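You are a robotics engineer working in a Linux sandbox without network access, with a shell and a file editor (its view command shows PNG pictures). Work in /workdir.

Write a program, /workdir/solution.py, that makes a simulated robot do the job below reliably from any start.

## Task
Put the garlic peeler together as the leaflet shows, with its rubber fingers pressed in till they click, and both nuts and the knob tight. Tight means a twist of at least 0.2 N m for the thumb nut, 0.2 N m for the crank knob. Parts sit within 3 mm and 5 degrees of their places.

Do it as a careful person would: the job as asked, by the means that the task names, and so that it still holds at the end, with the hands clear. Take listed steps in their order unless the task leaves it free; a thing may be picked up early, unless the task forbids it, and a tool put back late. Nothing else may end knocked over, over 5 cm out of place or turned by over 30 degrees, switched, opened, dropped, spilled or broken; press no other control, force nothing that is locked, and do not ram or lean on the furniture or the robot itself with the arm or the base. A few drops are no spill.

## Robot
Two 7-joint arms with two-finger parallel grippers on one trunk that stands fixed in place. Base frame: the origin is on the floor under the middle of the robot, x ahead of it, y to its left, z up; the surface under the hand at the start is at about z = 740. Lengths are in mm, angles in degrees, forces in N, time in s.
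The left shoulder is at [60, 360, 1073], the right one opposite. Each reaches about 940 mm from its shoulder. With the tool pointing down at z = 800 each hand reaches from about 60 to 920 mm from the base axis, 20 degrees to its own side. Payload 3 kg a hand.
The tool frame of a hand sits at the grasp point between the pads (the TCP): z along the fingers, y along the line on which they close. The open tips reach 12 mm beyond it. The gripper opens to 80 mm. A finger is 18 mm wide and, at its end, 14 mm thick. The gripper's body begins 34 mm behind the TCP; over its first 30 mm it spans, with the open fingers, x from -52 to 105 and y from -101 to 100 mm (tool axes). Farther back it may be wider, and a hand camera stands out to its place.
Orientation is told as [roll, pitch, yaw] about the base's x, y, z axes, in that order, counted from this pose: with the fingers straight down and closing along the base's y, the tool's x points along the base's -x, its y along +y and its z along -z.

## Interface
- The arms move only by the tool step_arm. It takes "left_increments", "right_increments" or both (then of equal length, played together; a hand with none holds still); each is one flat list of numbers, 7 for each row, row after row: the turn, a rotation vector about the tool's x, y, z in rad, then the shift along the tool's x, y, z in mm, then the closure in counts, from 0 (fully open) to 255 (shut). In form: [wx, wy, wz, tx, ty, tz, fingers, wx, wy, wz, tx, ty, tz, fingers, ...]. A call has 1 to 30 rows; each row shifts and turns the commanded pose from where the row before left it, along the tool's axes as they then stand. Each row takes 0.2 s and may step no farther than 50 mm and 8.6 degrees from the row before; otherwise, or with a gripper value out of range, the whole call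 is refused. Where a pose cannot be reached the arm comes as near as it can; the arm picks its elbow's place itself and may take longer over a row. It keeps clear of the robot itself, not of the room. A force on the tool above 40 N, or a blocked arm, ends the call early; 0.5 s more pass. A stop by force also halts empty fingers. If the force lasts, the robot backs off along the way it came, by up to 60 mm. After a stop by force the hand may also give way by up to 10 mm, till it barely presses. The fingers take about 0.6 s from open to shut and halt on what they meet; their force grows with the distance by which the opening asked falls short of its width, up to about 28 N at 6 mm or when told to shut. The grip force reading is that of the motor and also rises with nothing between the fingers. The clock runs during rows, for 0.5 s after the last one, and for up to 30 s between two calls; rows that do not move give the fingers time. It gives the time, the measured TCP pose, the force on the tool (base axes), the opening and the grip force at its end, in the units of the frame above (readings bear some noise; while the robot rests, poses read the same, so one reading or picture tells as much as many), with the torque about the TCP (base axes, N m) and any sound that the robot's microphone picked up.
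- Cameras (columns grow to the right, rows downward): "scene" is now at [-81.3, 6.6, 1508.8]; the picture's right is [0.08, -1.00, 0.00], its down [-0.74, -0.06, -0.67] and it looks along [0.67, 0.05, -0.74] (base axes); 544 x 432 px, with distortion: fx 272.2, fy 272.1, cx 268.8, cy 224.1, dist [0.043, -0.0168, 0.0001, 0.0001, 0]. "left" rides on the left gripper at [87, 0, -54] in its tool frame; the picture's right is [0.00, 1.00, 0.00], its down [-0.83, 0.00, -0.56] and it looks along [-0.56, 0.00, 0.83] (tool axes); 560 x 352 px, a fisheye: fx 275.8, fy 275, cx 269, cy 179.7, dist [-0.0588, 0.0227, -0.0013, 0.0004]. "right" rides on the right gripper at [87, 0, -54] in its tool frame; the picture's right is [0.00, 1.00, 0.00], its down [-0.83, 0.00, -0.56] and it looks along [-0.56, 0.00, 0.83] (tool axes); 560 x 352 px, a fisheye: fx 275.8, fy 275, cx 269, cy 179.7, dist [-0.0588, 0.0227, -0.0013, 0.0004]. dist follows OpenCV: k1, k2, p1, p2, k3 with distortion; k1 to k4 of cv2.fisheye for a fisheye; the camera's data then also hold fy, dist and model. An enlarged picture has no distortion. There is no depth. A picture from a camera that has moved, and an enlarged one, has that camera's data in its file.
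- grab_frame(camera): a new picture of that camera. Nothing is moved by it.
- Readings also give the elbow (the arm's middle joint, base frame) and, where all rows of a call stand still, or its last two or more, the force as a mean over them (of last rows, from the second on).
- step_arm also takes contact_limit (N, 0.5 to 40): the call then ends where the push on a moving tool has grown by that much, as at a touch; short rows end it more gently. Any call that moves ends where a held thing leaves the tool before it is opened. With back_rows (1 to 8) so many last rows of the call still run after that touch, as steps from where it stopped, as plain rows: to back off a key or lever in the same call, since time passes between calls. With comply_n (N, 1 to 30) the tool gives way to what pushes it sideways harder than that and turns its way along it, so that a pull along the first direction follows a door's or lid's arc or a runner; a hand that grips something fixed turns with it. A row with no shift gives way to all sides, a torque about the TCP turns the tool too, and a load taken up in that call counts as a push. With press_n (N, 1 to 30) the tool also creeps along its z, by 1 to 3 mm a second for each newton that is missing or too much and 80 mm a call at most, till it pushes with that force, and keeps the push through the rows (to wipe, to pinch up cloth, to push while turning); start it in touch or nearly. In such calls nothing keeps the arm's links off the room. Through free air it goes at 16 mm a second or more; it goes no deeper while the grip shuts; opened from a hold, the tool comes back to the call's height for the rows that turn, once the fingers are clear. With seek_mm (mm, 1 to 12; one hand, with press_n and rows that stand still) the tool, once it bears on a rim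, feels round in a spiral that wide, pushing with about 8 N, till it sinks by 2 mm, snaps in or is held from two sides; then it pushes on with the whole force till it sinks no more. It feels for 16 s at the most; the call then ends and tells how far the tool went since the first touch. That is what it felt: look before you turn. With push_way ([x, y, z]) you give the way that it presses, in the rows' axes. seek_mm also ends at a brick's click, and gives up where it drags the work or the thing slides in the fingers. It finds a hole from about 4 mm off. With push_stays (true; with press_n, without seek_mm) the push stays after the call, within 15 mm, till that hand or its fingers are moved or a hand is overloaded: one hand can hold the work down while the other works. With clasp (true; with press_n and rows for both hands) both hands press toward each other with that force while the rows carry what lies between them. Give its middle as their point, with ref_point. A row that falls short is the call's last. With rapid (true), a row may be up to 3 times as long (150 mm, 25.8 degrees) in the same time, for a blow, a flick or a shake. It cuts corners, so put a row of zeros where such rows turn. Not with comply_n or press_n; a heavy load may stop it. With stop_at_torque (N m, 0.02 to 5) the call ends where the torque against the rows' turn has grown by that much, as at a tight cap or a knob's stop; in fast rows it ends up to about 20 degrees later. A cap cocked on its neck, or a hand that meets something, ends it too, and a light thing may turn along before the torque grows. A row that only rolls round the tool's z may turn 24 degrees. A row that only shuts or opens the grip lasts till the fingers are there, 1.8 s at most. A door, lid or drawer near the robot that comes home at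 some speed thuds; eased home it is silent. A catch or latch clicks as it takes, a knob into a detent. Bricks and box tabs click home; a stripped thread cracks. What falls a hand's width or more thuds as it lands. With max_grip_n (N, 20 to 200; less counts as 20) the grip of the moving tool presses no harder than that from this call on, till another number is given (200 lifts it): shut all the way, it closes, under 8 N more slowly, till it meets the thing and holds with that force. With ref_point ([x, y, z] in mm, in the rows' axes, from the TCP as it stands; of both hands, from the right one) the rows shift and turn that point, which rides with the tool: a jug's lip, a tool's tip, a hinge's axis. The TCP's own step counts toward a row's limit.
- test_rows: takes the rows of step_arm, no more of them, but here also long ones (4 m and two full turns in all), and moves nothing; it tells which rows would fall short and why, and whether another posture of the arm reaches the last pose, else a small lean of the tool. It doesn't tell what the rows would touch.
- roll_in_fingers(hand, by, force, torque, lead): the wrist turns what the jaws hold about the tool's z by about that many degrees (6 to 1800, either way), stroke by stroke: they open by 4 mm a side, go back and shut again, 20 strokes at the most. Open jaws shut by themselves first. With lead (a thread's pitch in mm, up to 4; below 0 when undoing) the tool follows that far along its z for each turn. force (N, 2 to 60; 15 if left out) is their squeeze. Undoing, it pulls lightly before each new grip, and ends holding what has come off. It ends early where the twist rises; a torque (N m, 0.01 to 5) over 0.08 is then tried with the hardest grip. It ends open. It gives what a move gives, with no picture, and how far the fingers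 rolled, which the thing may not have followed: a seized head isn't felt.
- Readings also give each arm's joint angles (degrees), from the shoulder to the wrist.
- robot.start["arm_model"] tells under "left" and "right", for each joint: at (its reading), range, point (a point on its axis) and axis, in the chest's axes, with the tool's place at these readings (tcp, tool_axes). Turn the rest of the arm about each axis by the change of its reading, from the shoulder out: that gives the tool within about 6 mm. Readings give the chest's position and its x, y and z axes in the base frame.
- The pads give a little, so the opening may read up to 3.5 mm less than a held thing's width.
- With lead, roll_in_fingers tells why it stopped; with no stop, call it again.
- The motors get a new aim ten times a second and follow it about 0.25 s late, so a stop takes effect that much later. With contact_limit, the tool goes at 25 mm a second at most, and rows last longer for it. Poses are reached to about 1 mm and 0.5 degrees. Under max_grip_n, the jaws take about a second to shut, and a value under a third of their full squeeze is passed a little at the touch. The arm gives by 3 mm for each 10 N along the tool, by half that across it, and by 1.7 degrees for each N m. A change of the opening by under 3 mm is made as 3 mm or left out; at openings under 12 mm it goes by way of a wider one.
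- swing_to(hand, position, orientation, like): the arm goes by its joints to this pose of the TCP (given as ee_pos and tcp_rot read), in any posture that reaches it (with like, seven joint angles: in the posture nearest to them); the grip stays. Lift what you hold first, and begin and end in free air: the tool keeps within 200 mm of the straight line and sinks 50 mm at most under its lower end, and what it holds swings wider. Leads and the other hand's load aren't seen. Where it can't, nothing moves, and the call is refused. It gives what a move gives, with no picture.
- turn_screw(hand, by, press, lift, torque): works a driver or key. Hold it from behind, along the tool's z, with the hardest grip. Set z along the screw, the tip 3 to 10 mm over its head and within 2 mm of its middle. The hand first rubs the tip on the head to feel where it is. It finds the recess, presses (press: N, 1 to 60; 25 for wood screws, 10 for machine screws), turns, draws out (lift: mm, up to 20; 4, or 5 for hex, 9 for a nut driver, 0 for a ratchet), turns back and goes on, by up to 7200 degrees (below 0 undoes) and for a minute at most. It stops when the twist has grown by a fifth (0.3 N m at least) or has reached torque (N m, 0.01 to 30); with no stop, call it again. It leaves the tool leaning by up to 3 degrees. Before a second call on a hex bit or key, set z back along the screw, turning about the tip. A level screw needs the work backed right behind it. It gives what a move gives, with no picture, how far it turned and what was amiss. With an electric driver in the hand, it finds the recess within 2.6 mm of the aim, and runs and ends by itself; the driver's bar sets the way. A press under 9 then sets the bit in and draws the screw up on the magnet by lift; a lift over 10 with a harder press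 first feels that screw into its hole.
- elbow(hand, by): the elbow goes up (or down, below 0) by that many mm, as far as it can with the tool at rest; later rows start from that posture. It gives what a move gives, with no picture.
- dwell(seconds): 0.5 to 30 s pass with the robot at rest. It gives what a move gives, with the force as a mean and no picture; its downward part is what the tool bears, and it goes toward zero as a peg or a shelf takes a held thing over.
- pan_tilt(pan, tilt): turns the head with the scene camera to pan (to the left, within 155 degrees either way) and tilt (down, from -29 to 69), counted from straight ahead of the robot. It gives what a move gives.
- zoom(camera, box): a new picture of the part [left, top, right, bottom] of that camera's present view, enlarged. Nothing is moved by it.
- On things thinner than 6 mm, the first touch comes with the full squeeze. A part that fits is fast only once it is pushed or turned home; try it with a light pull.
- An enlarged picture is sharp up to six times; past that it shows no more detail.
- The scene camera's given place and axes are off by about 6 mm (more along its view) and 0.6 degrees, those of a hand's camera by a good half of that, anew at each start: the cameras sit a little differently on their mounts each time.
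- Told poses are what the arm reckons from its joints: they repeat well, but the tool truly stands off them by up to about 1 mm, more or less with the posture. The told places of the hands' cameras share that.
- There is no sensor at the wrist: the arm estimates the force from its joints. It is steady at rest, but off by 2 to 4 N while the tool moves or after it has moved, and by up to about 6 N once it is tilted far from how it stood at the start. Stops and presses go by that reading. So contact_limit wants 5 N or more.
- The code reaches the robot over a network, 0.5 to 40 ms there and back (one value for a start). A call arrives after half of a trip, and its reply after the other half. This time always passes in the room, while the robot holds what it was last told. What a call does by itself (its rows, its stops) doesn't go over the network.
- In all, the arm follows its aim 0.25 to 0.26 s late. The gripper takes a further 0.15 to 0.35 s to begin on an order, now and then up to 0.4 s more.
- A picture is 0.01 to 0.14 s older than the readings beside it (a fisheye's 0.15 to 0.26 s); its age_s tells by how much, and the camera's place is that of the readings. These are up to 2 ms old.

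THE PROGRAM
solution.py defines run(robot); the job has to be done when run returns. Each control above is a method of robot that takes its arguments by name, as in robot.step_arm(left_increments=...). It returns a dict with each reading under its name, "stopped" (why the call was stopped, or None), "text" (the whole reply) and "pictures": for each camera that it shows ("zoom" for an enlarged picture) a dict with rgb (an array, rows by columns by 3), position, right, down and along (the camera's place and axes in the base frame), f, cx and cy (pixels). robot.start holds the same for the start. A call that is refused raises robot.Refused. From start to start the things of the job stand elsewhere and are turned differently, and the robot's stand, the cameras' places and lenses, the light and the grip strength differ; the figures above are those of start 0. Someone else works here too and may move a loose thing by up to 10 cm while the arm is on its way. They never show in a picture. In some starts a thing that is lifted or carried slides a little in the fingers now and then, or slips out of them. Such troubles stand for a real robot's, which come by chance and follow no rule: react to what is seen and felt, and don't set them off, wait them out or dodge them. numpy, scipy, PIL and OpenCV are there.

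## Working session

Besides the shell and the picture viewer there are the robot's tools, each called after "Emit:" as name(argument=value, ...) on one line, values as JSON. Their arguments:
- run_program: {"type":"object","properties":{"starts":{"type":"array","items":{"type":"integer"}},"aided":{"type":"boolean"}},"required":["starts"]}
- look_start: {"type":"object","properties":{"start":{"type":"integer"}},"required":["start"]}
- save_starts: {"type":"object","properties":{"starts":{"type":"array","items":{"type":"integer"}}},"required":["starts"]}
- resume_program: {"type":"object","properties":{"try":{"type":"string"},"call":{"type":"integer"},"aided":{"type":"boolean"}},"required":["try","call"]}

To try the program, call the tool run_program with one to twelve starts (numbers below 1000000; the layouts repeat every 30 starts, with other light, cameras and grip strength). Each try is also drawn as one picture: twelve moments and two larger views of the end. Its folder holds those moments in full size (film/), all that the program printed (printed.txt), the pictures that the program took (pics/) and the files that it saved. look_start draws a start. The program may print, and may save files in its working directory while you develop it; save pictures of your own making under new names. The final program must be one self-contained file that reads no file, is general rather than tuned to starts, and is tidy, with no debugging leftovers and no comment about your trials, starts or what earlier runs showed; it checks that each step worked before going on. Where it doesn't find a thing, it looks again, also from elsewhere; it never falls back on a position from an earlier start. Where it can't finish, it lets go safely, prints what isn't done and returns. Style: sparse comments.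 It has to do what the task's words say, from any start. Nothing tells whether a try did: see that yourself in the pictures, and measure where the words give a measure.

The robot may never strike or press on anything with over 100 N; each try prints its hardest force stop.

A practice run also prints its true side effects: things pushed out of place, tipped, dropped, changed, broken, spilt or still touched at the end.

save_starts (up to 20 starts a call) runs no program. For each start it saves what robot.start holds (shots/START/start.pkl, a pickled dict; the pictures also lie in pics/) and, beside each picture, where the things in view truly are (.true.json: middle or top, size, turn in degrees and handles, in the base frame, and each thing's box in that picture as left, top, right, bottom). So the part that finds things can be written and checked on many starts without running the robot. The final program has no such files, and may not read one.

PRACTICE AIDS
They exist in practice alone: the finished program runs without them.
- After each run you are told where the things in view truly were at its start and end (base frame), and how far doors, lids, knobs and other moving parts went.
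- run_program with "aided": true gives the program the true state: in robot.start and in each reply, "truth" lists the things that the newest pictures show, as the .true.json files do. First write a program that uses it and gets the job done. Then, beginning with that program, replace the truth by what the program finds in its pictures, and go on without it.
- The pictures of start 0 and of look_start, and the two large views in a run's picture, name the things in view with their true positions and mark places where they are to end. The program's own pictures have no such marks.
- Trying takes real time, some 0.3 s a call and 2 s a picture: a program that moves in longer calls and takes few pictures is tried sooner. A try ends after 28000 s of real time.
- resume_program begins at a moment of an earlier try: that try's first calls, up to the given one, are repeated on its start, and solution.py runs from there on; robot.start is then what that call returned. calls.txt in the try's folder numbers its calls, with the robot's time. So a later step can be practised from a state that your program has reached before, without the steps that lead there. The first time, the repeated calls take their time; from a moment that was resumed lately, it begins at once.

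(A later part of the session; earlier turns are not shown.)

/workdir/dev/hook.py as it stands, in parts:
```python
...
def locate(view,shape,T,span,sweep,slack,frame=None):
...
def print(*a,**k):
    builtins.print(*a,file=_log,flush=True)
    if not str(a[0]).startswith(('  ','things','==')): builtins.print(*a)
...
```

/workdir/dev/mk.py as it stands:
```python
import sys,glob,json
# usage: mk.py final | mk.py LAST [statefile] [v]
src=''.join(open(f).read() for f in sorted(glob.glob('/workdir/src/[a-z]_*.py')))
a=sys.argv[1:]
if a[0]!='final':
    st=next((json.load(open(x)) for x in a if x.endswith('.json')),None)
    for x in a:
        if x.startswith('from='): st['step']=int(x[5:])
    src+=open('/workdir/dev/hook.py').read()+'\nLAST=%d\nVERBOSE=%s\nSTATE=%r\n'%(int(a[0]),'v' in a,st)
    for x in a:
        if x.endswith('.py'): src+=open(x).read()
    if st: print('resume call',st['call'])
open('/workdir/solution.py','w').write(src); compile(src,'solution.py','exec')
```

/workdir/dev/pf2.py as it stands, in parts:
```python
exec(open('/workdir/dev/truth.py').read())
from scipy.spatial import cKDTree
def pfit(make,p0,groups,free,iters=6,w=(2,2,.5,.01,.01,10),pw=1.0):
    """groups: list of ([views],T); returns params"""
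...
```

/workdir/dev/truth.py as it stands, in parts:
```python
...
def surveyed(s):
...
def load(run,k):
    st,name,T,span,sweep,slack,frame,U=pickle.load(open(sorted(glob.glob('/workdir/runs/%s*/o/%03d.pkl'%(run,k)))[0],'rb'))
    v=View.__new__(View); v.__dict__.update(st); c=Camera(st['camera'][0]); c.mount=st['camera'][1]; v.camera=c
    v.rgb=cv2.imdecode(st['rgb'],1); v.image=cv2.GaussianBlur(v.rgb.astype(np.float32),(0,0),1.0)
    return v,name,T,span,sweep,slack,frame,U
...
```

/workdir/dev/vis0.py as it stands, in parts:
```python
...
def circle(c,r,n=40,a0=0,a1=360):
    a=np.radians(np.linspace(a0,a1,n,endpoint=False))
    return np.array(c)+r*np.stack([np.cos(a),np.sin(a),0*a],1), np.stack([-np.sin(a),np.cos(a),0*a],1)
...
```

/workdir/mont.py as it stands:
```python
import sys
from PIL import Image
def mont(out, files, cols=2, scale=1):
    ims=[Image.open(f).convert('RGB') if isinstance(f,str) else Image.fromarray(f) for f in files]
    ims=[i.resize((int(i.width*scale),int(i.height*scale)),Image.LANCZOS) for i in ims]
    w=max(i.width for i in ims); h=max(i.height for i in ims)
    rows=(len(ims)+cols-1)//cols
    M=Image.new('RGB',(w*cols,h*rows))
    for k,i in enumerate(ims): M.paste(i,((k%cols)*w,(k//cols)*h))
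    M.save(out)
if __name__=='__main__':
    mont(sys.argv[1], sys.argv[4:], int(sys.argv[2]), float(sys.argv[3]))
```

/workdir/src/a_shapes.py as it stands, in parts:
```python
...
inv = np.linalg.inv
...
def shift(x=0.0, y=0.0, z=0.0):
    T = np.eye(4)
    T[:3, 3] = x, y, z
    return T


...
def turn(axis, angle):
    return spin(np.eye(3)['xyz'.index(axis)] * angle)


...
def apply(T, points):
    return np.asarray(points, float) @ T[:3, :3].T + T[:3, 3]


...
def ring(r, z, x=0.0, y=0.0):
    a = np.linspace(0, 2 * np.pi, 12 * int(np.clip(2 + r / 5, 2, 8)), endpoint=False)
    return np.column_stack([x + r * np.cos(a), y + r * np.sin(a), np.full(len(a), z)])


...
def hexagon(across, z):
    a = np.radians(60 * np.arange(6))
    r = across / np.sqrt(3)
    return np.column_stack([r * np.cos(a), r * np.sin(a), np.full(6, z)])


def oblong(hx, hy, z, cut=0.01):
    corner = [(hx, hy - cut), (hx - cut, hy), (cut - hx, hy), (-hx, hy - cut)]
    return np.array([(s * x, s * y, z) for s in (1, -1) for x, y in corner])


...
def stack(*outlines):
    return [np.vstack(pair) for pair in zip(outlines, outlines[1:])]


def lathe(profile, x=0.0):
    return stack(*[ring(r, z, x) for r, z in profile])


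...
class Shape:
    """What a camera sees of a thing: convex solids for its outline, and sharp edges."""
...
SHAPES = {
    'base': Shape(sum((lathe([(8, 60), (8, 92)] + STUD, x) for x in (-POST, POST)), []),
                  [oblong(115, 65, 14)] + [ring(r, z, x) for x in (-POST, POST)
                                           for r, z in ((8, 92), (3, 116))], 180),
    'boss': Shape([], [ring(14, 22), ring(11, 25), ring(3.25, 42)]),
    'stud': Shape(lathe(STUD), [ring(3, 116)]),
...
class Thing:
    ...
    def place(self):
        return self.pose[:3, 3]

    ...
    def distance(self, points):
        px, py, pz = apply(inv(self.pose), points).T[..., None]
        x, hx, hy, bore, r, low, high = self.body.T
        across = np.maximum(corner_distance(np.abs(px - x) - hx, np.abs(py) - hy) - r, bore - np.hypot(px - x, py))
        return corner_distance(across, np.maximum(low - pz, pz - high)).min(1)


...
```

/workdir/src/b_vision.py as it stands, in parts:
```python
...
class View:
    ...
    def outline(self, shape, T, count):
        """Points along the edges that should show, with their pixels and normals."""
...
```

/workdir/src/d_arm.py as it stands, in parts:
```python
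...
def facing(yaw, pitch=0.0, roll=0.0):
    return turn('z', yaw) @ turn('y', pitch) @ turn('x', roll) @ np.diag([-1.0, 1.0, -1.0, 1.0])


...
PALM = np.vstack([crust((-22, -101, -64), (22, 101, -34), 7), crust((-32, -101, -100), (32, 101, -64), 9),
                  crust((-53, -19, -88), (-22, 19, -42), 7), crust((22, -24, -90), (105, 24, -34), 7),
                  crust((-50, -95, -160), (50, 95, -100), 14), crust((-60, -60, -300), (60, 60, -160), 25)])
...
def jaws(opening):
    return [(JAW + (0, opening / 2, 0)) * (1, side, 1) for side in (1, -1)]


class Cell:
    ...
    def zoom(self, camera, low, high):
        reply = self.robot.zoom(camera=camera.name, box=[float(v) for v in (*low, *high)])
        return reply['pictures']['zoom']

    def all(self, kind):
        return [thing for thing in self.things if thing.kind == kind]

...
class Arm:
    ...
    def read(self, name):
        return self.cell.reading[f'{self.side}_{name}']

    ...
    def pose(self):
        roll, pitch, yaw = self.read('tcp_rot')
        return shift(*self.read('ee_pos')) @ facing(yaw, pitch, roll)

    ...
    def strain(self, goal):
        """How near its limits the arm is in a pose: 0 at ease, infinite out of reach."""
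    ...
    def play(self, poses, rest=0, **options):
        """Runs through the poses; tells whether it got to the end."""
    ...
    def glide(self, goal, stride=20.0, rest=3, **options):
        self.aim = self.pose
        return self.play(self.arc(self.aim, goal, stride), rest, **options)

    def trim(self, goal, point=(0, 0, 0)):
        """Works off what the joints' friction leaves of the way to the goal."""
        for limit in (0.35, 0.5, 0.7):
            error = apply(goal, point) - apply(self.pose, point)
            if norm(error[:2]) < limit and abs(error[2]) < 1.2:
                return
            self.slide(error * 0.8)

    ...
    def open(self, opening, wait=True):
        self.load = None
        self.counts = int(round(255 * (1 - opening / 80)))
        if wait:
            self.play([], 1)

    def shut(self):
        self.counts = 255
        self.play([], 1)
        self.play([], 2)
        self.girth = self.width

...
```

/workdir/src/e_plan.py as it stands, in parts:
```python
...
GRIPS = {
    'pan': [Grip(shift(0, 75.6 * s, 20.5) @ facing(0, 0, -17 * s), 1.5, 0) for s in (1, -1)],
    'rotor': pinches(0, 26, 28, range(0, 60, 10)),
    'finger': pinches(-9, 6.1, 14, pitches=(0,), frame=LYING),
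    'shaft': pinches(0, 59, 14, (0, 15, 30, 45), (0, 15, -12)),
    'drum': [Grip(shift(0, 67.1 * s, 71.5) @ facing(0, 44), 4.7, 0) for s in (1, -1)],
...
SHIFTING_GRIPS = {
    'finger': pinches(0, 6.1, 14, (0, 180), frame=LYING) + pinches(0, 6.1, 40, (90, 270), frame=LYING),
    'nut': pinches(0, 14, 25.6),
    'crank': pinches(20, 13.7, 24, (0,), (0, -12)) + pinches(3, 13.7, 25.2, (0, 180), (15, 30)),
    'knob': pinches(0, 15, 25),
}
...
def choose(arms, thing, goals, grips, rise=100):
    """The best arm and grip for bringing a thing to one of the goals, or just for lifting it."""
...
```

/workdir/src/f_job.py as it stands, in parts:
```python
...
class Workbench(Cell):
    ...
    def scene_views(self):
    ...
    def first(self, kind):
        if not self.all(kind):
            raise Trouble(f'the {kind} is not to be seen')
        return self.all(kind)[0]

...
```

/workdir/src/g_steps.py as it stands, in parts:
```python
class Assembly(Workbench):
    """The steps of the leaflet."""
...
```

```bash
cd /workdir; grep -E "^  (#|\[)" runs/022_start0/log.txt | cut -c1-260; cat /tmp/k2.out; python - <<'E'
import glob
from mont import mont
mont('v/a.png',sorted(glob.glob('runs/022_start0/o/*.jpg')),2,1)
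E
```

```text
  #340 t914 roll_in_fingers l {'hand': 'left' 'by': 360 'force': 20 'torque': 0.35 'lead': 1.5} p[713.3 96.1 875.6] e[0.8 -0.3 -0.4] F[-2 1 -1] w42.0 [-5 46 34 88 -30 55 -158] fingers rolled: 360.0 | strokes: 3
  #341 t947 roll_in_fingers l {'hand': 'left' 'by': 360 'force': 20 'torque': 0.35 'lead': 1.5} p[714.6 95.6 875.5] e[2.1 -0.8 -0.5] F[-1 2 -1] w42.0 [-5 46 35 88 -30 55 -158] fingers rolled: 360.0 | strokes: 3
  #342 t980 roll_in_fingers l {'hand': 'left' 'by': 360 'force': 20 'torque': 0.35 'lead': 1.5} p[715.3 96.7 875.0] e[2.8 0.3 -1.0] F[-1 1 -1] w42.0 [-6 47 35 88 -30 55 -158] fingers rolled: 360.0 | strokes: 3
  #348 t993 elbow l {'hand': 'left' 'by': 400} p[715.0 96.4 935.2] e[-0.3 -0.3 0.2] F[0 0 0] w45.1 [10 36 15 88 -10 57 -168] 
  [1] l spot knob share 0.69 d[1.6 0.8 2.4] r[  0.    0.  -20.3] -> [713.6  96.6 862.4] yaw -20.3 lean 0.0
  [2] l spot knob share 0.67 d[-0.5 -0.1 -0.1] r[0.  0.  0.1] -> [713.1  96.5 862.3] yaw -20.2 lean 0.0
finger [None, None]
finger [None]
3 181s pan:l0.5 rotor:l0.9 finger:r0.3 finger:l0.4 finger:l0.7 finger:r0.9 finger:l1.1 FAIL finger [679.  19.] shaft:l1.1 drum:r2.4 [451. 157.] RELAY(r>[ 600. -140.]) bar:r0.9 nut:l1.7 nut:r1.0 bush:r1.6 crank:l1.1 knob:r0.5
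nut [('right', np.float64(1.12))]
finger [None, None]
finger [None]
13 20s pan:r0.4 rotor:r0.3 finger:l0.3 finger:r0.4 finger:l1.9 finger:l0.3 finger:l0.4 [ 355. -304.] RELAY(l>[440. -40.]) finger:r0.7 shaft:l1.1 drum:l2.4 bar:r0.9 nut:r1.0 nut:l1.1 bush:r1.6 crank:l1.7 knob:l0.6
14 66s pan:l0.5 rotor:r0.3 finger:l0.2 finger:l0.3 finger:r0.4 [ 621. -369.] RELAY(r>[420. -20.]) finger:r0.3 [ 484. -120.] RELAY(r>[420. -20.]) finger:r0.3 [ 420. -325.] RELAY(l>[420. -20.]) finger:r0.3 shaft:r1.2 drum:r2.4 FAIL bar [538. -45.] nut:r1.2 nut:l1.0 bush:r1.6 crank:l1.1 knob:l0.5
finger [None]
bar [None]
finger [None]
18 172s pan:l0.4 rotor:r0.3 finger:r0.8 finger:l1.2 finger:r0.4 FAIL finger [ 584. -381.] [ 397. -198.] RELAY(l>[420.  60.]) finger:l0.3 finger:l0.3 shaft:r1.4 drum:r2.4 bar:r3.4 nut:r1.0 nut:l1.9 bush:l1.9 crank:l1.4 [ 362. -392.] RELAY(l>[420. -40.]) knob:r0.5
```

View /workdir/v/a.png

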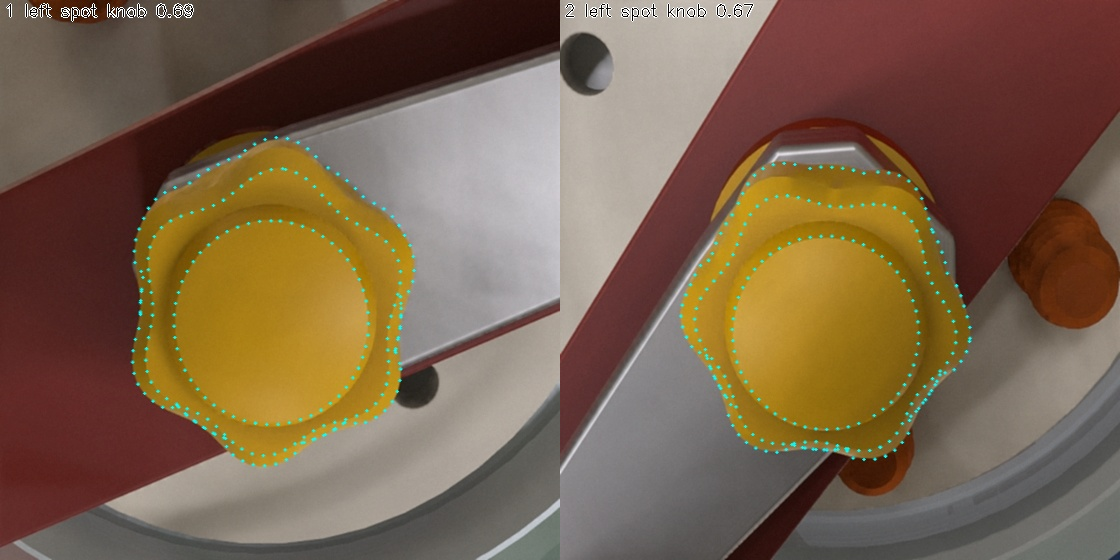

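```bash
cd /workdir; cat > /tmp/x3.py <<'E'

def fit(self,kind):
    arm=self.arms[0]; h=arm.other
    arm.counts=int(255*(1-42/80)); arm.aim=arm.pose
    T=shift(713,96.3,877)@facing(-16+360)
    arm.glide(T); arm.trim(T)
    arm.shut()
    for k in range(14):
        arm.play([arm.aim@turn('z',a) for a in ((2,4) if k<6 else (5,10,15))],2)
        print(k,arm.read('tcp_rot'),arm.read('moment'),arm.read('force'),arm.width,'|',h.read('force'),h.read('ee_pos'),[l for l in self.reading['text'].split('\n') if 'heard' in l or 'stopped' in l])
        if k%2: self.zoom(self.scene,(215,150),(285,210))
Assembly.fit=fit
E
python dev/mk.py 16 runs/020_start0/state13.json from=15 /tmp/x3.py
```

```text
resume call 337
```

Emit:
resume_program(try="021_start0", call=370)

```text
start 0: the program ran to its end; ended at 909 s after 24 calls; force stops 0; side effects: peeler crank is still touched; peeler knob is still touched; picture: runs/023_start0/film.png
truly, at the start (base frame, mm): peeler base middle [712.0, 97.0, 798.0], turned -83.0 degrees; skin pan middle [811.0, 340.0, 751.0], turned -99.0 degrees; peeler rotor middle [472.0, 275.0, 757.0], turned -104.0 degrees; drive shaft middle [490.0, -247.0, 790.0], turned -90.0 degrees; peeling drum middle [667.0, -199.0, 776.0], turned -91.0 degrees; bearing bar middle [579.0, 18.0, 757.0], turned -83.0 degrees; brass bush middle [433.0, 160.0, 749.0], turned 70.0 degrees; peeler crank middle [467.0, 447.0, 764.0], turned -112.0 degrees; rubber finger middle [439.0, -323.0, 747.0], turned 146.0 degrees; rubber finger middle [436.0, -175.0, 747.0], turned -114.0 degrees; rubber finger middle [417.0, -119.0, 747.0], turned -59.0 degrees; rubber finger middle [430.0, 75.0, 747.0], turned 100.0 degrees; rubber finger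 middle [468.0, -51.0, 747.0], turned -46.0 degrees; rubber finger middle [559.0, -151.0, 747.0], turned -143.0 degrees; thumb nut middle [413.0, -39.0, 748.0], turned 113.0 degrees; thumb nut middle [709.0, -78.0, 748.0], turned 127.0 degrees
truly, at the end (base frame, mm): peeler base middle [712.0, 97.0, 798.0], turned -83.0 degrees; skin pan middle [712.0, 97.0, 766.0], turned -87.0 degrees; peeler rotor middle [712.0, 97.0, 782.0], turned -97.0 degrees; drive shaft middle [713.0, 97.0, 830.0], turned -36.0 degrees; peeling drum middle [713.0, 97.0, 794.0], turned -26.0 degrees; bearing bar middle [712.0, 97.0, 837.0], turned -83.0 degrees; brass bush middle [713.0, 97.0, 841.0], turned 62.0 degrees; peeler crank middle [715.0, 65.0, 874.0], turned -89.0 degrees; rubber finger middle [439.0, -323.0, 747.0], turned 146.0 degrees; rubber finger middle [436.0, -175.0, 747.0], turned -114.0 degrees; rubber finger middle [417.0, -119.0, 747.0], turned -59.0 degrees; rubber finger middle [749.0, 113.0, 787.0], turned -118.0 degrees; rubber finger middle [744.0, 73.0, 788.0], turned -70.0 degrees; rubber finger middle [559.0, -151.0, 747.0], turned -143.0 degrees; thumb nut middle [413.0, -39.0, 748.0], turned 113.0 degrees; thumb nut middle [709.0, -78.0, 748.0], turned 127.0 degrees
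0 [0.2, 0.2, -19.1] [-0.37, -0.12, 0.24] [0.1, 2.8, 1.2] 26.9 | [-3.6, -2.4, -0.3] [692.4, 17.4, 883.6] []
1 [0.0, 0.1, -23.1] [-0.15, -0.18, 0.37] [-0.8, 2.3, 0.6] 26.9 | [-3.4, -2.7, -0.3] [692.5, 17.3, 883.6] []
2 [-0.3, 0.0, -27.3] [-0.1, -0.26, 0.12] [-0.7, 1.1, 0.3] 26.6 | [-2.8, -2.4, -0.4] [692.7, 17.2, 883.5] []
3 [-0.2, 0.0, -31.4] [-0.11, -0.25, 0.01] [-0.8, 1.6, -0.8] 26.2 | [-1.6, -2.0, -1.2] [693.6, 16.8, 883.3] []
4 [0.0, -0.3, -35.1] [-0.14, -0.16, 0.2] [-0.3, 0.8, -1.3] 26.2 | [-4.2, -3.8, -0.9] [692.6, 17.1, 883.5] []
5 [0.0, 0.0, -39.1] [-0.3, -0.31, 0.28] [-1.2, 2.0, -2.1] 26.2 | [-4.8, -4.2, -0.9] [692.4, 17.1, 883.5] []
6 [-0.2, 0.0, -54.0] [-0.07, -0.32, 0.39] [-1.7, -0.1, -0.9] 26.2 | [-5.4, -4.3, -0.5] [692.2, 17.2, 883.6] []
7 [-0.3, -0.1, -69.0] [-0.03, -0.26, 0.44] [-2.0, 2.2, -2.2] 26.2 | [-6.6, -4.7, -0.7] [691.9, 17.3, 883.5] []
8 [-0.1, 0.2, -84.1] [0.03, -0.36, 0.33] [1.1, 1.0, -0.3] 26.9 | [-5.3, -4.6, -0.3] [692.5, 16.9, 883.6] []
9 [-0.1, -0.1, -99.4] [-0.42, -0.21, 0.03] [-1.2, 1.0, 2.0] 26.2 | [-0.8, -2.4, 0.1] [693.8, 17.2, 883.7] []
10 [0.0, 0.0, -114.1] [-0.05, -0.05, 0.36] [2.8, -0.8, 2.4] 26.9 | [-5.9, -4.2, 0.8] [692.4, 17.5, 883.7] []
11 [-0.4, 0.2, -129.3] [0.3, -0.25, 0.1] [0.5, -0.3, 0.7] 26.6 | [-2.3, -2.9, 0.5] [693.8, 16.6, 883.5] []
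12 [-0.2, 0.2, -144.3] [0.26, -0.14, 0.25] [1.5, -2.8, 0.5] 26.9 | [-5.9, -3.5, 1.7] [692.2, 17.6, 884.2] []
13 [-0.4, -0.1, -159.2] [0.13, -0.04, 0.19] [-0.5, -1.9, 2.1] 26.6 | [-2.8, -2.6, 1.1] [693.2, 17.4, 884.3] []
```

```bash
cd /workdir; python - <<'E'
import glob
from mont import mont
mont('v/a.png',sorted(glob.glob('runs/023_start0/pics/*zoom.png'))[-6:],3,0.9)
E
```

```text
(no output)
```

View /workdir/v/a.png

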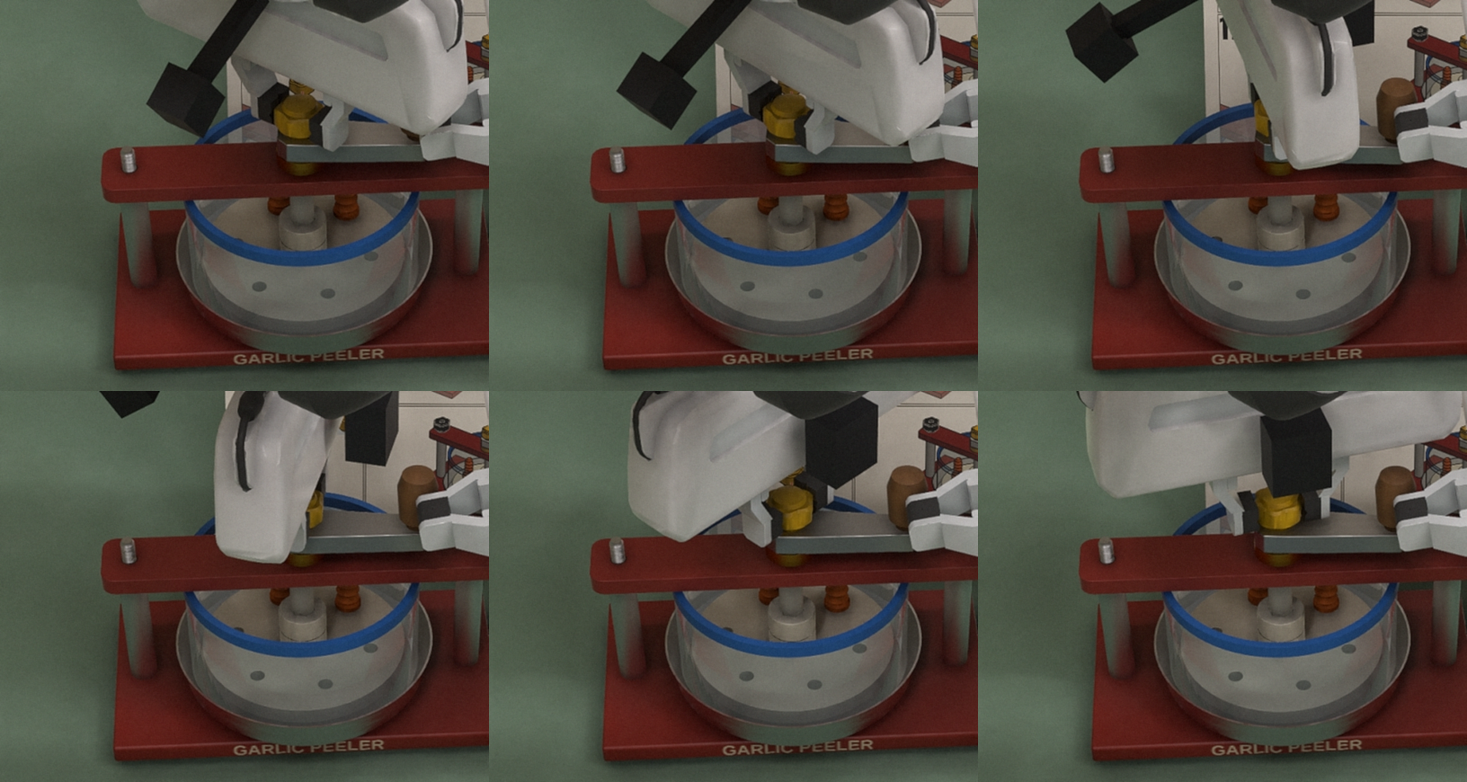

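```bash
cd /workdir
cat > /tmp/f1.py <<'E'
exec(open('/workdir/dev/truth.py').read())
tiles=[]
for s in (0,2,3,6,7,8,13,14,15,16,17,18):
    job=surveyed(s)
    b=job.first('base')
    job.first('pan').pose=b.pose@shift(z=14); job.first('rotor').pose=b.pose@shift(z=25)
    fs=job.all('finger')
    for f in fs:
        p=choose(job.arms,f,None,GRIPS['finger'])
        if p: continue
        q=choose(job.arms,f,None,SHIFTING_GRIPS['finger'])
        g=GRIPS['finger'][0]; T=f.pose@g.tool
        near=[(t.kind,round(t.distance(apply(T,np.vstack(jaws(26)))).min()),round(t.distance(apply(T,PALM)).min())) for t in job.things if t is not f]
        print(s,f.place[:2].round(),'shift' if q else 'NONE',[round(a.strain(T),1) for a in job.arms],[n for n in near if min(n[1:])<4])
        if q: continue
        im=np.full((300,300,3),255,np.uint8); c=apply(f.pose,(0,0,20))
        for t in job.things:
            for x,hx,hy,bore,r,lo,hi in t.body:
                P=apply(t.pose,np.vstack([ring(r,z,x) if r else oblong(hx,hy,z)+(x,0,0) for z in (lo,hi)]))
                uv=cv2.convexHull((150-(P[:,[1,0]]-c[[1,0]])*1.2).astype(np.int32)); h=P[:,2].max()-740
                cv2.polylines(im,[uv],True,(0,0,255) if h>38 else (0,140,255) if t is f else (0,0,0),1)
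        cv2.putText(im,'%d %s'%(s,c[:2].round()),(3,12),0,.45,(0,0,0)); cv2.rectangle(im,(0,0),(299,299),(200,200,200)); tiles.append(im)
while len(tiles)%5: tiles.append(np.zeros_like(im))
cv2.imwrite('/workdir/v/a.png',np.vstack([np.hstack(tiles[i:i+5]) for i in range(0,len(tiles),5)]))
E
timeout 500 python /tmp/f1.py
```

```text
0 [ 445. -166.] NONE [np.float64(0.0), inf] [('block', -9, 27)]
0 [ 575. -149.] NONE [np.float64(0.0), np.float64(0.5)] [('drum', 7, -2)]
0 [ 454. -344.] shift [np.float64(1.6), np.float64(0.3)] [('shaft', 48, -2)]
2 [ 565. -247.] NONE [inf, np.float64(0.0)] [('shaft', 49, -3), ('drum', 11, -2)]
2 [ 667. -266.] NONE [inf, np.float64(0.1)] [('drum', 14, -2)]
3 [680.  18.] NONE [np.float64(0.0), inf] [('leaflet', 47, 0)]
6 [ 541. -201.] shift [inf, np.float64(0.0)] [('block', -3, 27), ('drum', 49, -1)]
6 [ 415. -209.] shift [np.float64(0.1), np.float64(0.3)] [('shaft', 71, -3)]
6 [ 542. -265.] shift [np.float64(0.7), inf] [('block', -8, 27), ('shaft', 15, -3)]
7 [ 654. -330.] NONE [inf, np.float64(0.3)] [('drum', -2, -2)]
7 [ 515. -344.] NONE [inf, np.float64(0.5)] [('block', -8, 26), ('shaft', 11, -3), ('drum', 66, -1)]
7 [ 504. -181.] NONE [np.float64(0.0), np.float64(0.2)] [('block', -9, 27), ('drum', 17, -1)]
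8 [ 455. -106.] NONE [np.float64(0.0), inf] [('block', -9, 27)]
8 [ 571. -134.] NONE [np.float64(0.0), inf] [('block', -6, 27), ('drum', 16, -2)]
13 [305. -60.] shift [np.float64(0.1), np.float64(0.3)] [('finger', 1, 32)]
13 [265. -22.] shift [np.float64(0.1), np.float64(0.3)] [('finger', 0, 33)]
13 [ 355. -303.] shift [np.float64(0.0), np.float64(0.8)] [('shaft', 31, -2)]
14 [ 621. -369.] shift [inf, np.float64(0.2)] [('drum', 23, -2)]
14 [ 484. -120.] shift [np.float64(0.0), np.float64(0.7)] [('bar', -2, 25), ('finger', 2, 32)]
14 [ 420. -325.] shift [np.float64(0.2), np.float64(0.5)] [('shaft', 95, -1)]
15 [ 622. -133.] shift [np.float64(0.3), np.float64(0.0)] [('drum', 4, -2)]
15 [ 517. -276.] shift [inf, np.float64(0.0)] [('drum', 46, -2)]
16 [612. -34.] shift [inf, np.float64(0.0)] [('drum', 71, -2)]
16 [535. -20.] NONE [inf, np.float64(0.0)] [('drum', 70, -2)]
16 [318. -96.] shift [np.float64(0.0), inf] [('shaft', 50, -1)]
17 [726.  22.] shift [np.float64(0.2), np.float64(0.2)] [('base', 11, -4)]
17 [496.  88.] NONE [np.float64(0.0), np.float64(0.1)] [('bar', -4, 25)]
17 [510. -53.] shift [np.float64(0.0), np.float64(0.1)] [('shaft', 67, 0)]
17 [ 496. -125.] NONE [inf, np.float64(0.0)] [('block', -9, 27), ('drum', 49, -2)]
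18 [ 584. -381.] NONE [inf, inf] [('drum', 12, -2)]
18 [ 539. -272.] shift [inf, np.float64(0.0)] [('finger', -1, 32)]
18 [ 397. -198.] shift [np.float64(0.2), np.float64(0.2)] [('finger', -3, 32)]
18 [ 397. -168.] shift [np.float64(0.1), np.float64(0.3)] [('finger', 0, 32)]
```

View /workdir/v/a.png

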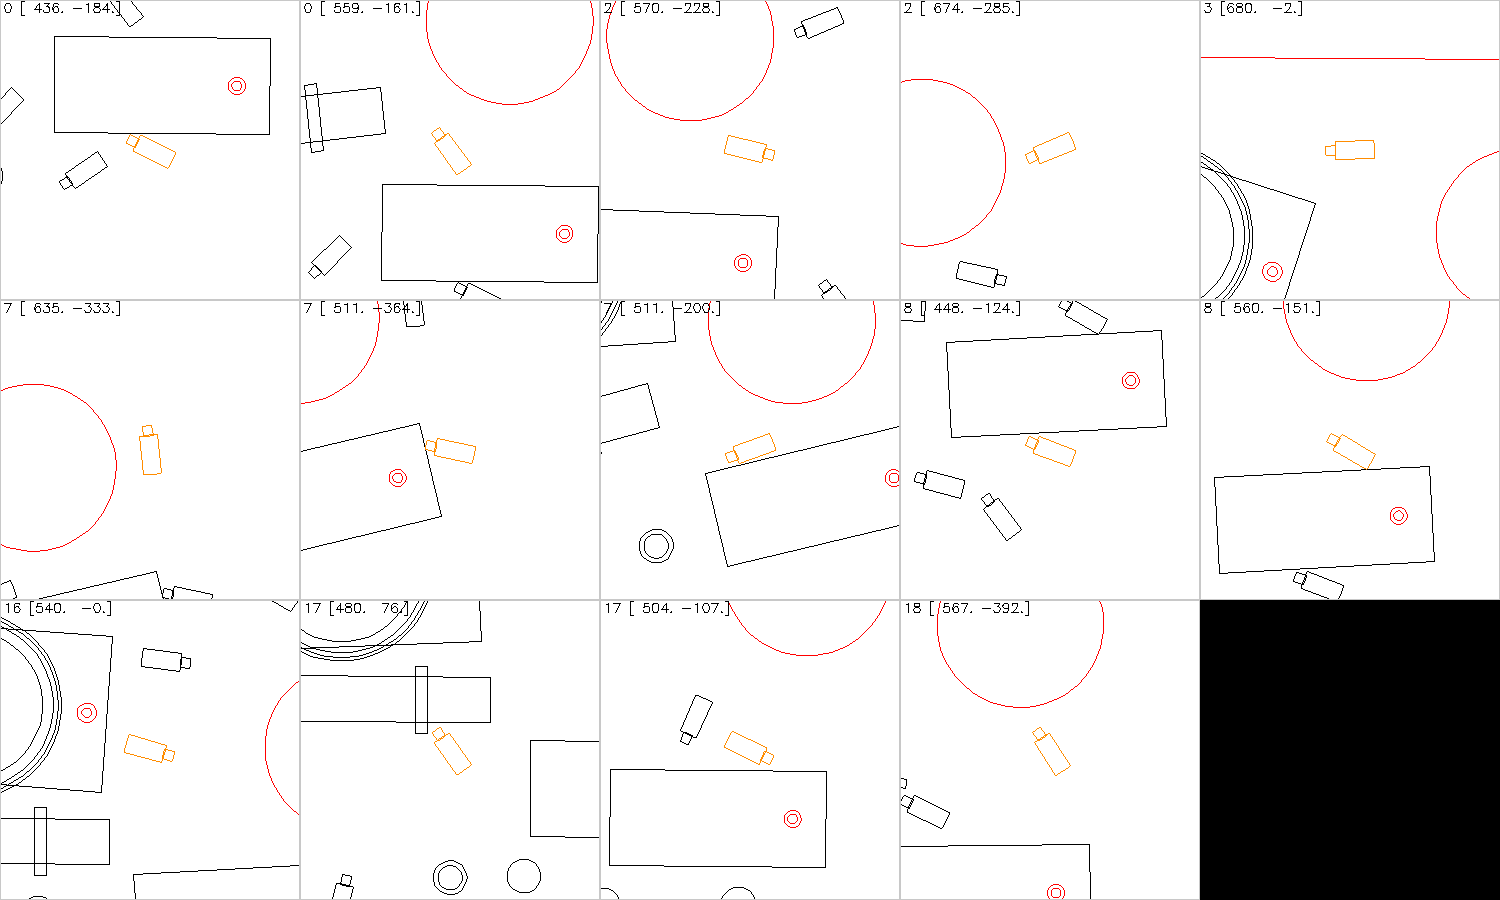

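```bash
cd /workdir; cat dev/pf2.py; cat > /tmp/x4.py <<'E'

def run(robot):
    P=[]
    class R:
        start=robot.start
        def __getattr__(s,n):
            def f(**a):
                r=getattr(robot,n)(**a)
                if n in('zoom','grab_frame'): P.append(r['pictures']['zoom' if n=='zoom' else 'scene'])
                return r
            return f
    job=Assembly(R()); job.scene_views(); pickle.dump(P,open('pics.pkl','wb'))
E
python dev/mk.py 0 /tmp/x4.py; python - <<'E'
exec(open('/workdir/dev/truth.py').read())
t=[]
for k in (8,9,11):
    v,name,T,span,sweep,slack,frame,U=load('020',k)
    v.blind=v.blind[:2]; im=np.clip(v.rgb*1.3,0,255).astype(np.uint8)[...,::-1].copy()
    for u in v.outline(SHAPES['crank'],U,100)[1]: cv2.circle(im,(int(u[0]*8),int(u[1]*8)),8,(255,255,0),-1,cv2.LINE_AA,3)
    t.append(im)
cv2.imwrite('v/a.png',np.hstack(t))
E
```

```text
exec(open('/workdir/dev/truth.py').read())
from scipy.spatial import cKDTree
def pfit(make,p0,groups,free,iters=6,w=(2,2,.5,.01,.01,10),pw=1.0):
    """groups: list of ([views],T); returns params"""
    p0=np.array(p0,float); x=np.r_[p0,np.zeros(6*len(groups))]; n=len(p0)
    def pose(x,i,T): return T@shift(*x[n+6*i:n+6*i+3])@spin(x[n+6*i+3:n+6*i+6])
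    for it in range(iters):
        sh=make(x[:n]); Q=[]
        for i,(vs,T) in enumerate(groups):
            for v in vs:
                pts,uv,nn=v.outline(sh,pose(x,i,T),250); sc=v.scale(pts.mean(0))
                g,ok=v.edge_offsets(uv,nn,max(2.5,sc*(0.8,0.6,0.5,0.3,0.25,0.25,.25,.25)[it])); Q.append((i,v,T,(uv+g[:,None]*nn)[ok],nn[ok],sc))
        def res(x):
            sh=make(x[:n]); out=[]
            for i,v,T,q,nn,sc in Q:
                pts,uv,m=v.outline(sh,pose(x,i,T),700); a=lambda m:np.c_[m[:,0]**2-m[:,1]**2,2*m[:,0]*m[:,1]]*6
                k=cKDTree(np.c_[uv,a(m)]).query(np.c_[q,a(nn)])[1]
                out.append(((q-uv[k])*m[k]).sum(1)*np.sign((m[k]*nn).sum(1))/sc/0.1)
            return np.concatenate(out)
        r=res(x); J=np.array([np.clip((res(x+0.05*e)-r)/0.05,-40,40) for e in np.eye(len(x))]).T
        P=np.diag(np.r_[np.where(free,1/pw**2,1e6),np.tile(1/np.square(w),len(groups))]); dx=np.zeros(len(x)); x0=np.r_[p0,np.zeros(6*len(groups))]
        for _ in range(8):
            W=J.T/(1+(r+J@dx)**2)*0.2; dx=np.linalg.solve(W@J+P,-W@r-P@(x-x0))
        x+=dx
    np.set_printoptions(precision=2); print('params',x[:n],'inl %.2f'%np.mean(abs(r)<1.5)); ims=[]
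    for i,(vs,T) in enumerate(groups):
        U=pose(x,i,T); print(U[:3,3],'yaw %.1f lean %.1f'%(bearing(U[:,0]),lean(U)))
        for v in vs:
            im=np.clip(v.rgb*1.4,0,255).astype(np.uint8); uv=v.outline(make(x[:n]),U,200)[1]
            c=(uv.min(0)+uv.max(0))/2; h=np.ptp(uv,axis=0).max()/2+15; M=np.array([[250/h,0,250-c[0]*250/h],[0,250/h,250-c[1]*250/h]])
            im=cv2.warpAffine(im,M,(500,500),flags=cv2.INTER_CUBIC)
            for u in uv@M[:,:2].T+M[:,2]: cv2.circle(im,(int(u[0]*8),int(u[1]*8)),7,(0,255,255),-1,cv2.LINE_AA,3)
            ims.append(im)
    while len(ims)%3: ims.append(ims[0]*0)
    cv2.imwrite('/workdir/v/a.png',np.vstack([np.hstack(ims[i:i+3]) for i in range(0,len(ims),3)])[...,::-1])
```

View /workdir/v/a.png

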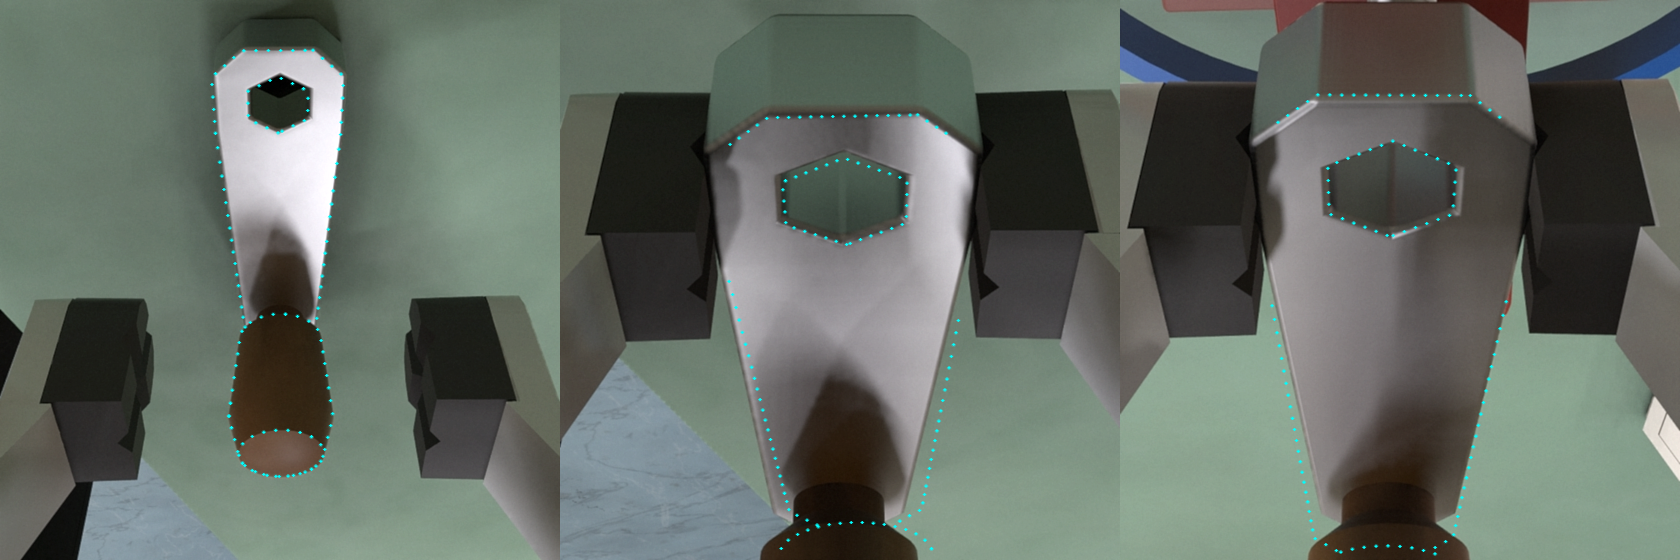

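```bash
cd /workdir; cat > /tmp/p1.py <<'E'
exec(open('/workdir/dev/pf2.py').read())
def make(p):
    a,b,c,d,W,e,w2,f,w3,h,af,hx,r1,z1,r2,z2,r3,z3=p
    side=[(-a,b),(-c,W),(d,W),(e,w2),(f,w3)]
    pl=lambda z:np.array([(x,y,z) for x,y in side]+[(x,-y,z) for x,y in side[::-1]])
    return Shape(lathe([(r1,z1),(r2,z2),(r3,z3)],hx)+stack(pl(0.3),pl(h-0.4)),[hexagon(af,h),ring(r3,z3,hx)],360)
G=[]
for ks in ((7,8),(9,),(11,),(12,)):
    vs=[]
    for k in ks:
        v,name,T,span,sweep,slack,frame,U=load('020',k); v.blind=v.blind[:2]; vs.append(v)
        if k in (9,11):
            U=load('020',9)[2]; U=v.told@inv(load('020',9)[0].told)@U@shift(0,0.8,0)
            U,s=locate(v,make([13,7,7,7,13,68.6,9,76,2.9,10,12.6,66.2,9.9,16,11.5,36,9,44.4]),U,3,3,(3,2,1,1,2,3),frame); print(s)
    G.append((vs,U))
pfit(make,[13,7,7,7,13,68.6,9,76,2.9,10,12.6,66.2,9.9,16,11.5,36,9,44.4],G,[1]*18,w=(2,2,.5,1,1,10),pw=1.5,iters=8)
E
timeout 500 python /tmp/p1.py
```

```text
0.5532646048109966
0.6109215017064846
params [11.4   7.16  6.06  6.93 12.65 68.06  8.7  75.76  2.79 11.27 12.63 65.89  9.83 16.62 11.33 37.38  8.91 45.21] inl 0.74
[479.55 476.36 739.8 ] yaw -111.9 lean 0.6
[479.31 475.43 784.25] yaw -112.3 lean 1.1
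[710.94 101.08 880.83] yaw -85.2 lean 0.8
[712.04  96.1  849.47] yaw -83.4 lean 0.9
```

View /workdir/v/a.png

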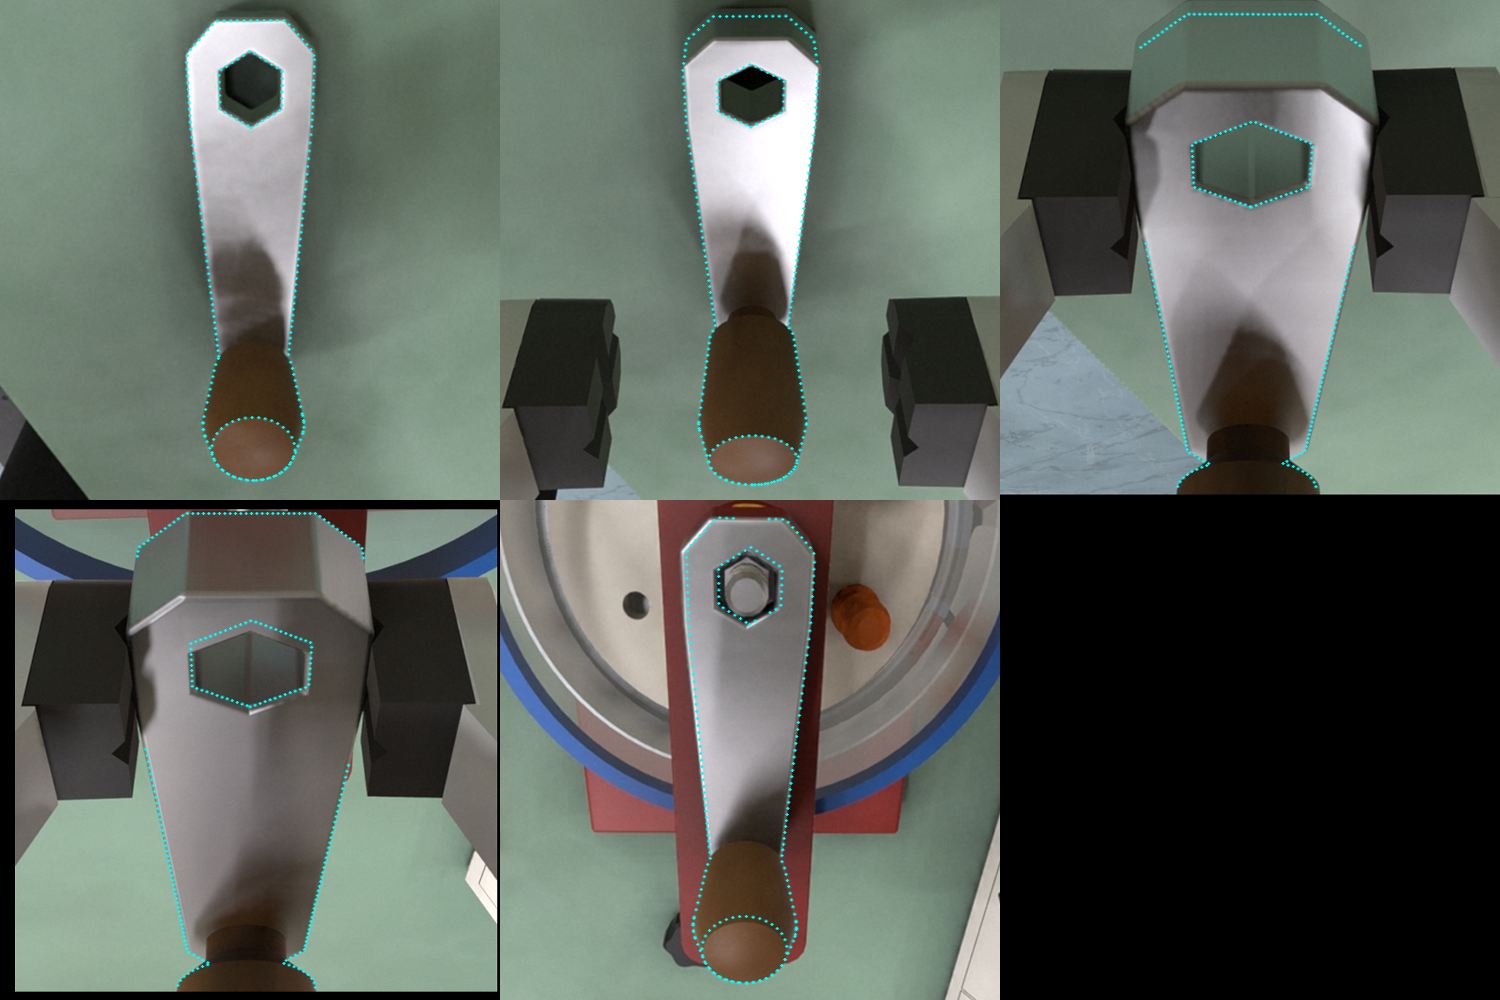

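```bash
cd /workdir; cat > /tmp/p1.py <<'E'
exec(open('/workdir/dev/pf2.py').read())
def make(p):
    a,b,c,d,W,e,w2,f,w3,h,af,hx,r1,z1,r2,z2,r3,z3,ch=p
    side=[(-a,b),(-c,W),(d,W),(e,w2),(f,w3)]
    pl=lambda z:np.array([(x,y,z) for x,y in side]+[(x,-y,z) for x,y in side[::-1]])
    top=pl(h-ch)
    return Shape(lathe([(r1,z1),(r2,z2),(r3,z3)],hx)+stack(pl(0.3),top),[hexagon(af,h),ring(r3,z3,hx),top[[0,1]],top[[0,9]],top[[8,9]]],360)
G=[]
p0=[12.5,6.8,6.8,6.8,12.6,68,8.7,75.8,2.8,12,12.6,66,9.8,18,11.3,38.4,8.9,46.5,0.4]
for ks in ((7,8),(9,),(11,),(12,)):
    vs=[]
    for k in ks:
        v,name,T,span,sweep,slack,frame,U=load('020',k); v.blind=v.blind[:2]; vs.append(v)
        if k in (9,11):
            U=load('020',9)[2]; U=v.told@inv(load('020',9)[0].told)@U
        U,s=locate(v,make(p0),U,5,3,(3,3,1,1,1,3),frame); print(s,U[:3,3])
    G.append((vs,U))
pfit(make,p0,G,[1]*19,w=(2,2,.5,1,1,10),pw=1.0,iters=8)
E
timeout 500 python /tmp/p1.py
```

```text
0.8996865203761756 [479.4 476.2 738.2]
0.8442367601246106 [479.8 476.5 739.3]
0.7183908045977011 [480.3 478.1 785.3]
0.7350157728706624 [711.  100.5 880.7]
0.6419354838709678 [711.2  95.6 849.5]
params [12.5   6.75  6.62  6.63 12.58 68.23  8.62 75.96  3.09 12.12 12.59 65.42  9.83 18.51 11.28 38.51  9.06 46.9   0.19] inl 0.82
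[479.66 476.62 739.25] yaw -111.8 lean 0.4
[480.   477.57 784.72] yaw -112.0 lean 0.4
[710.96 100.7  880.52] yaw -84.7 lean 1.5
[711.2   95.8  850.35] yaw -82.5 lean 0.8
```

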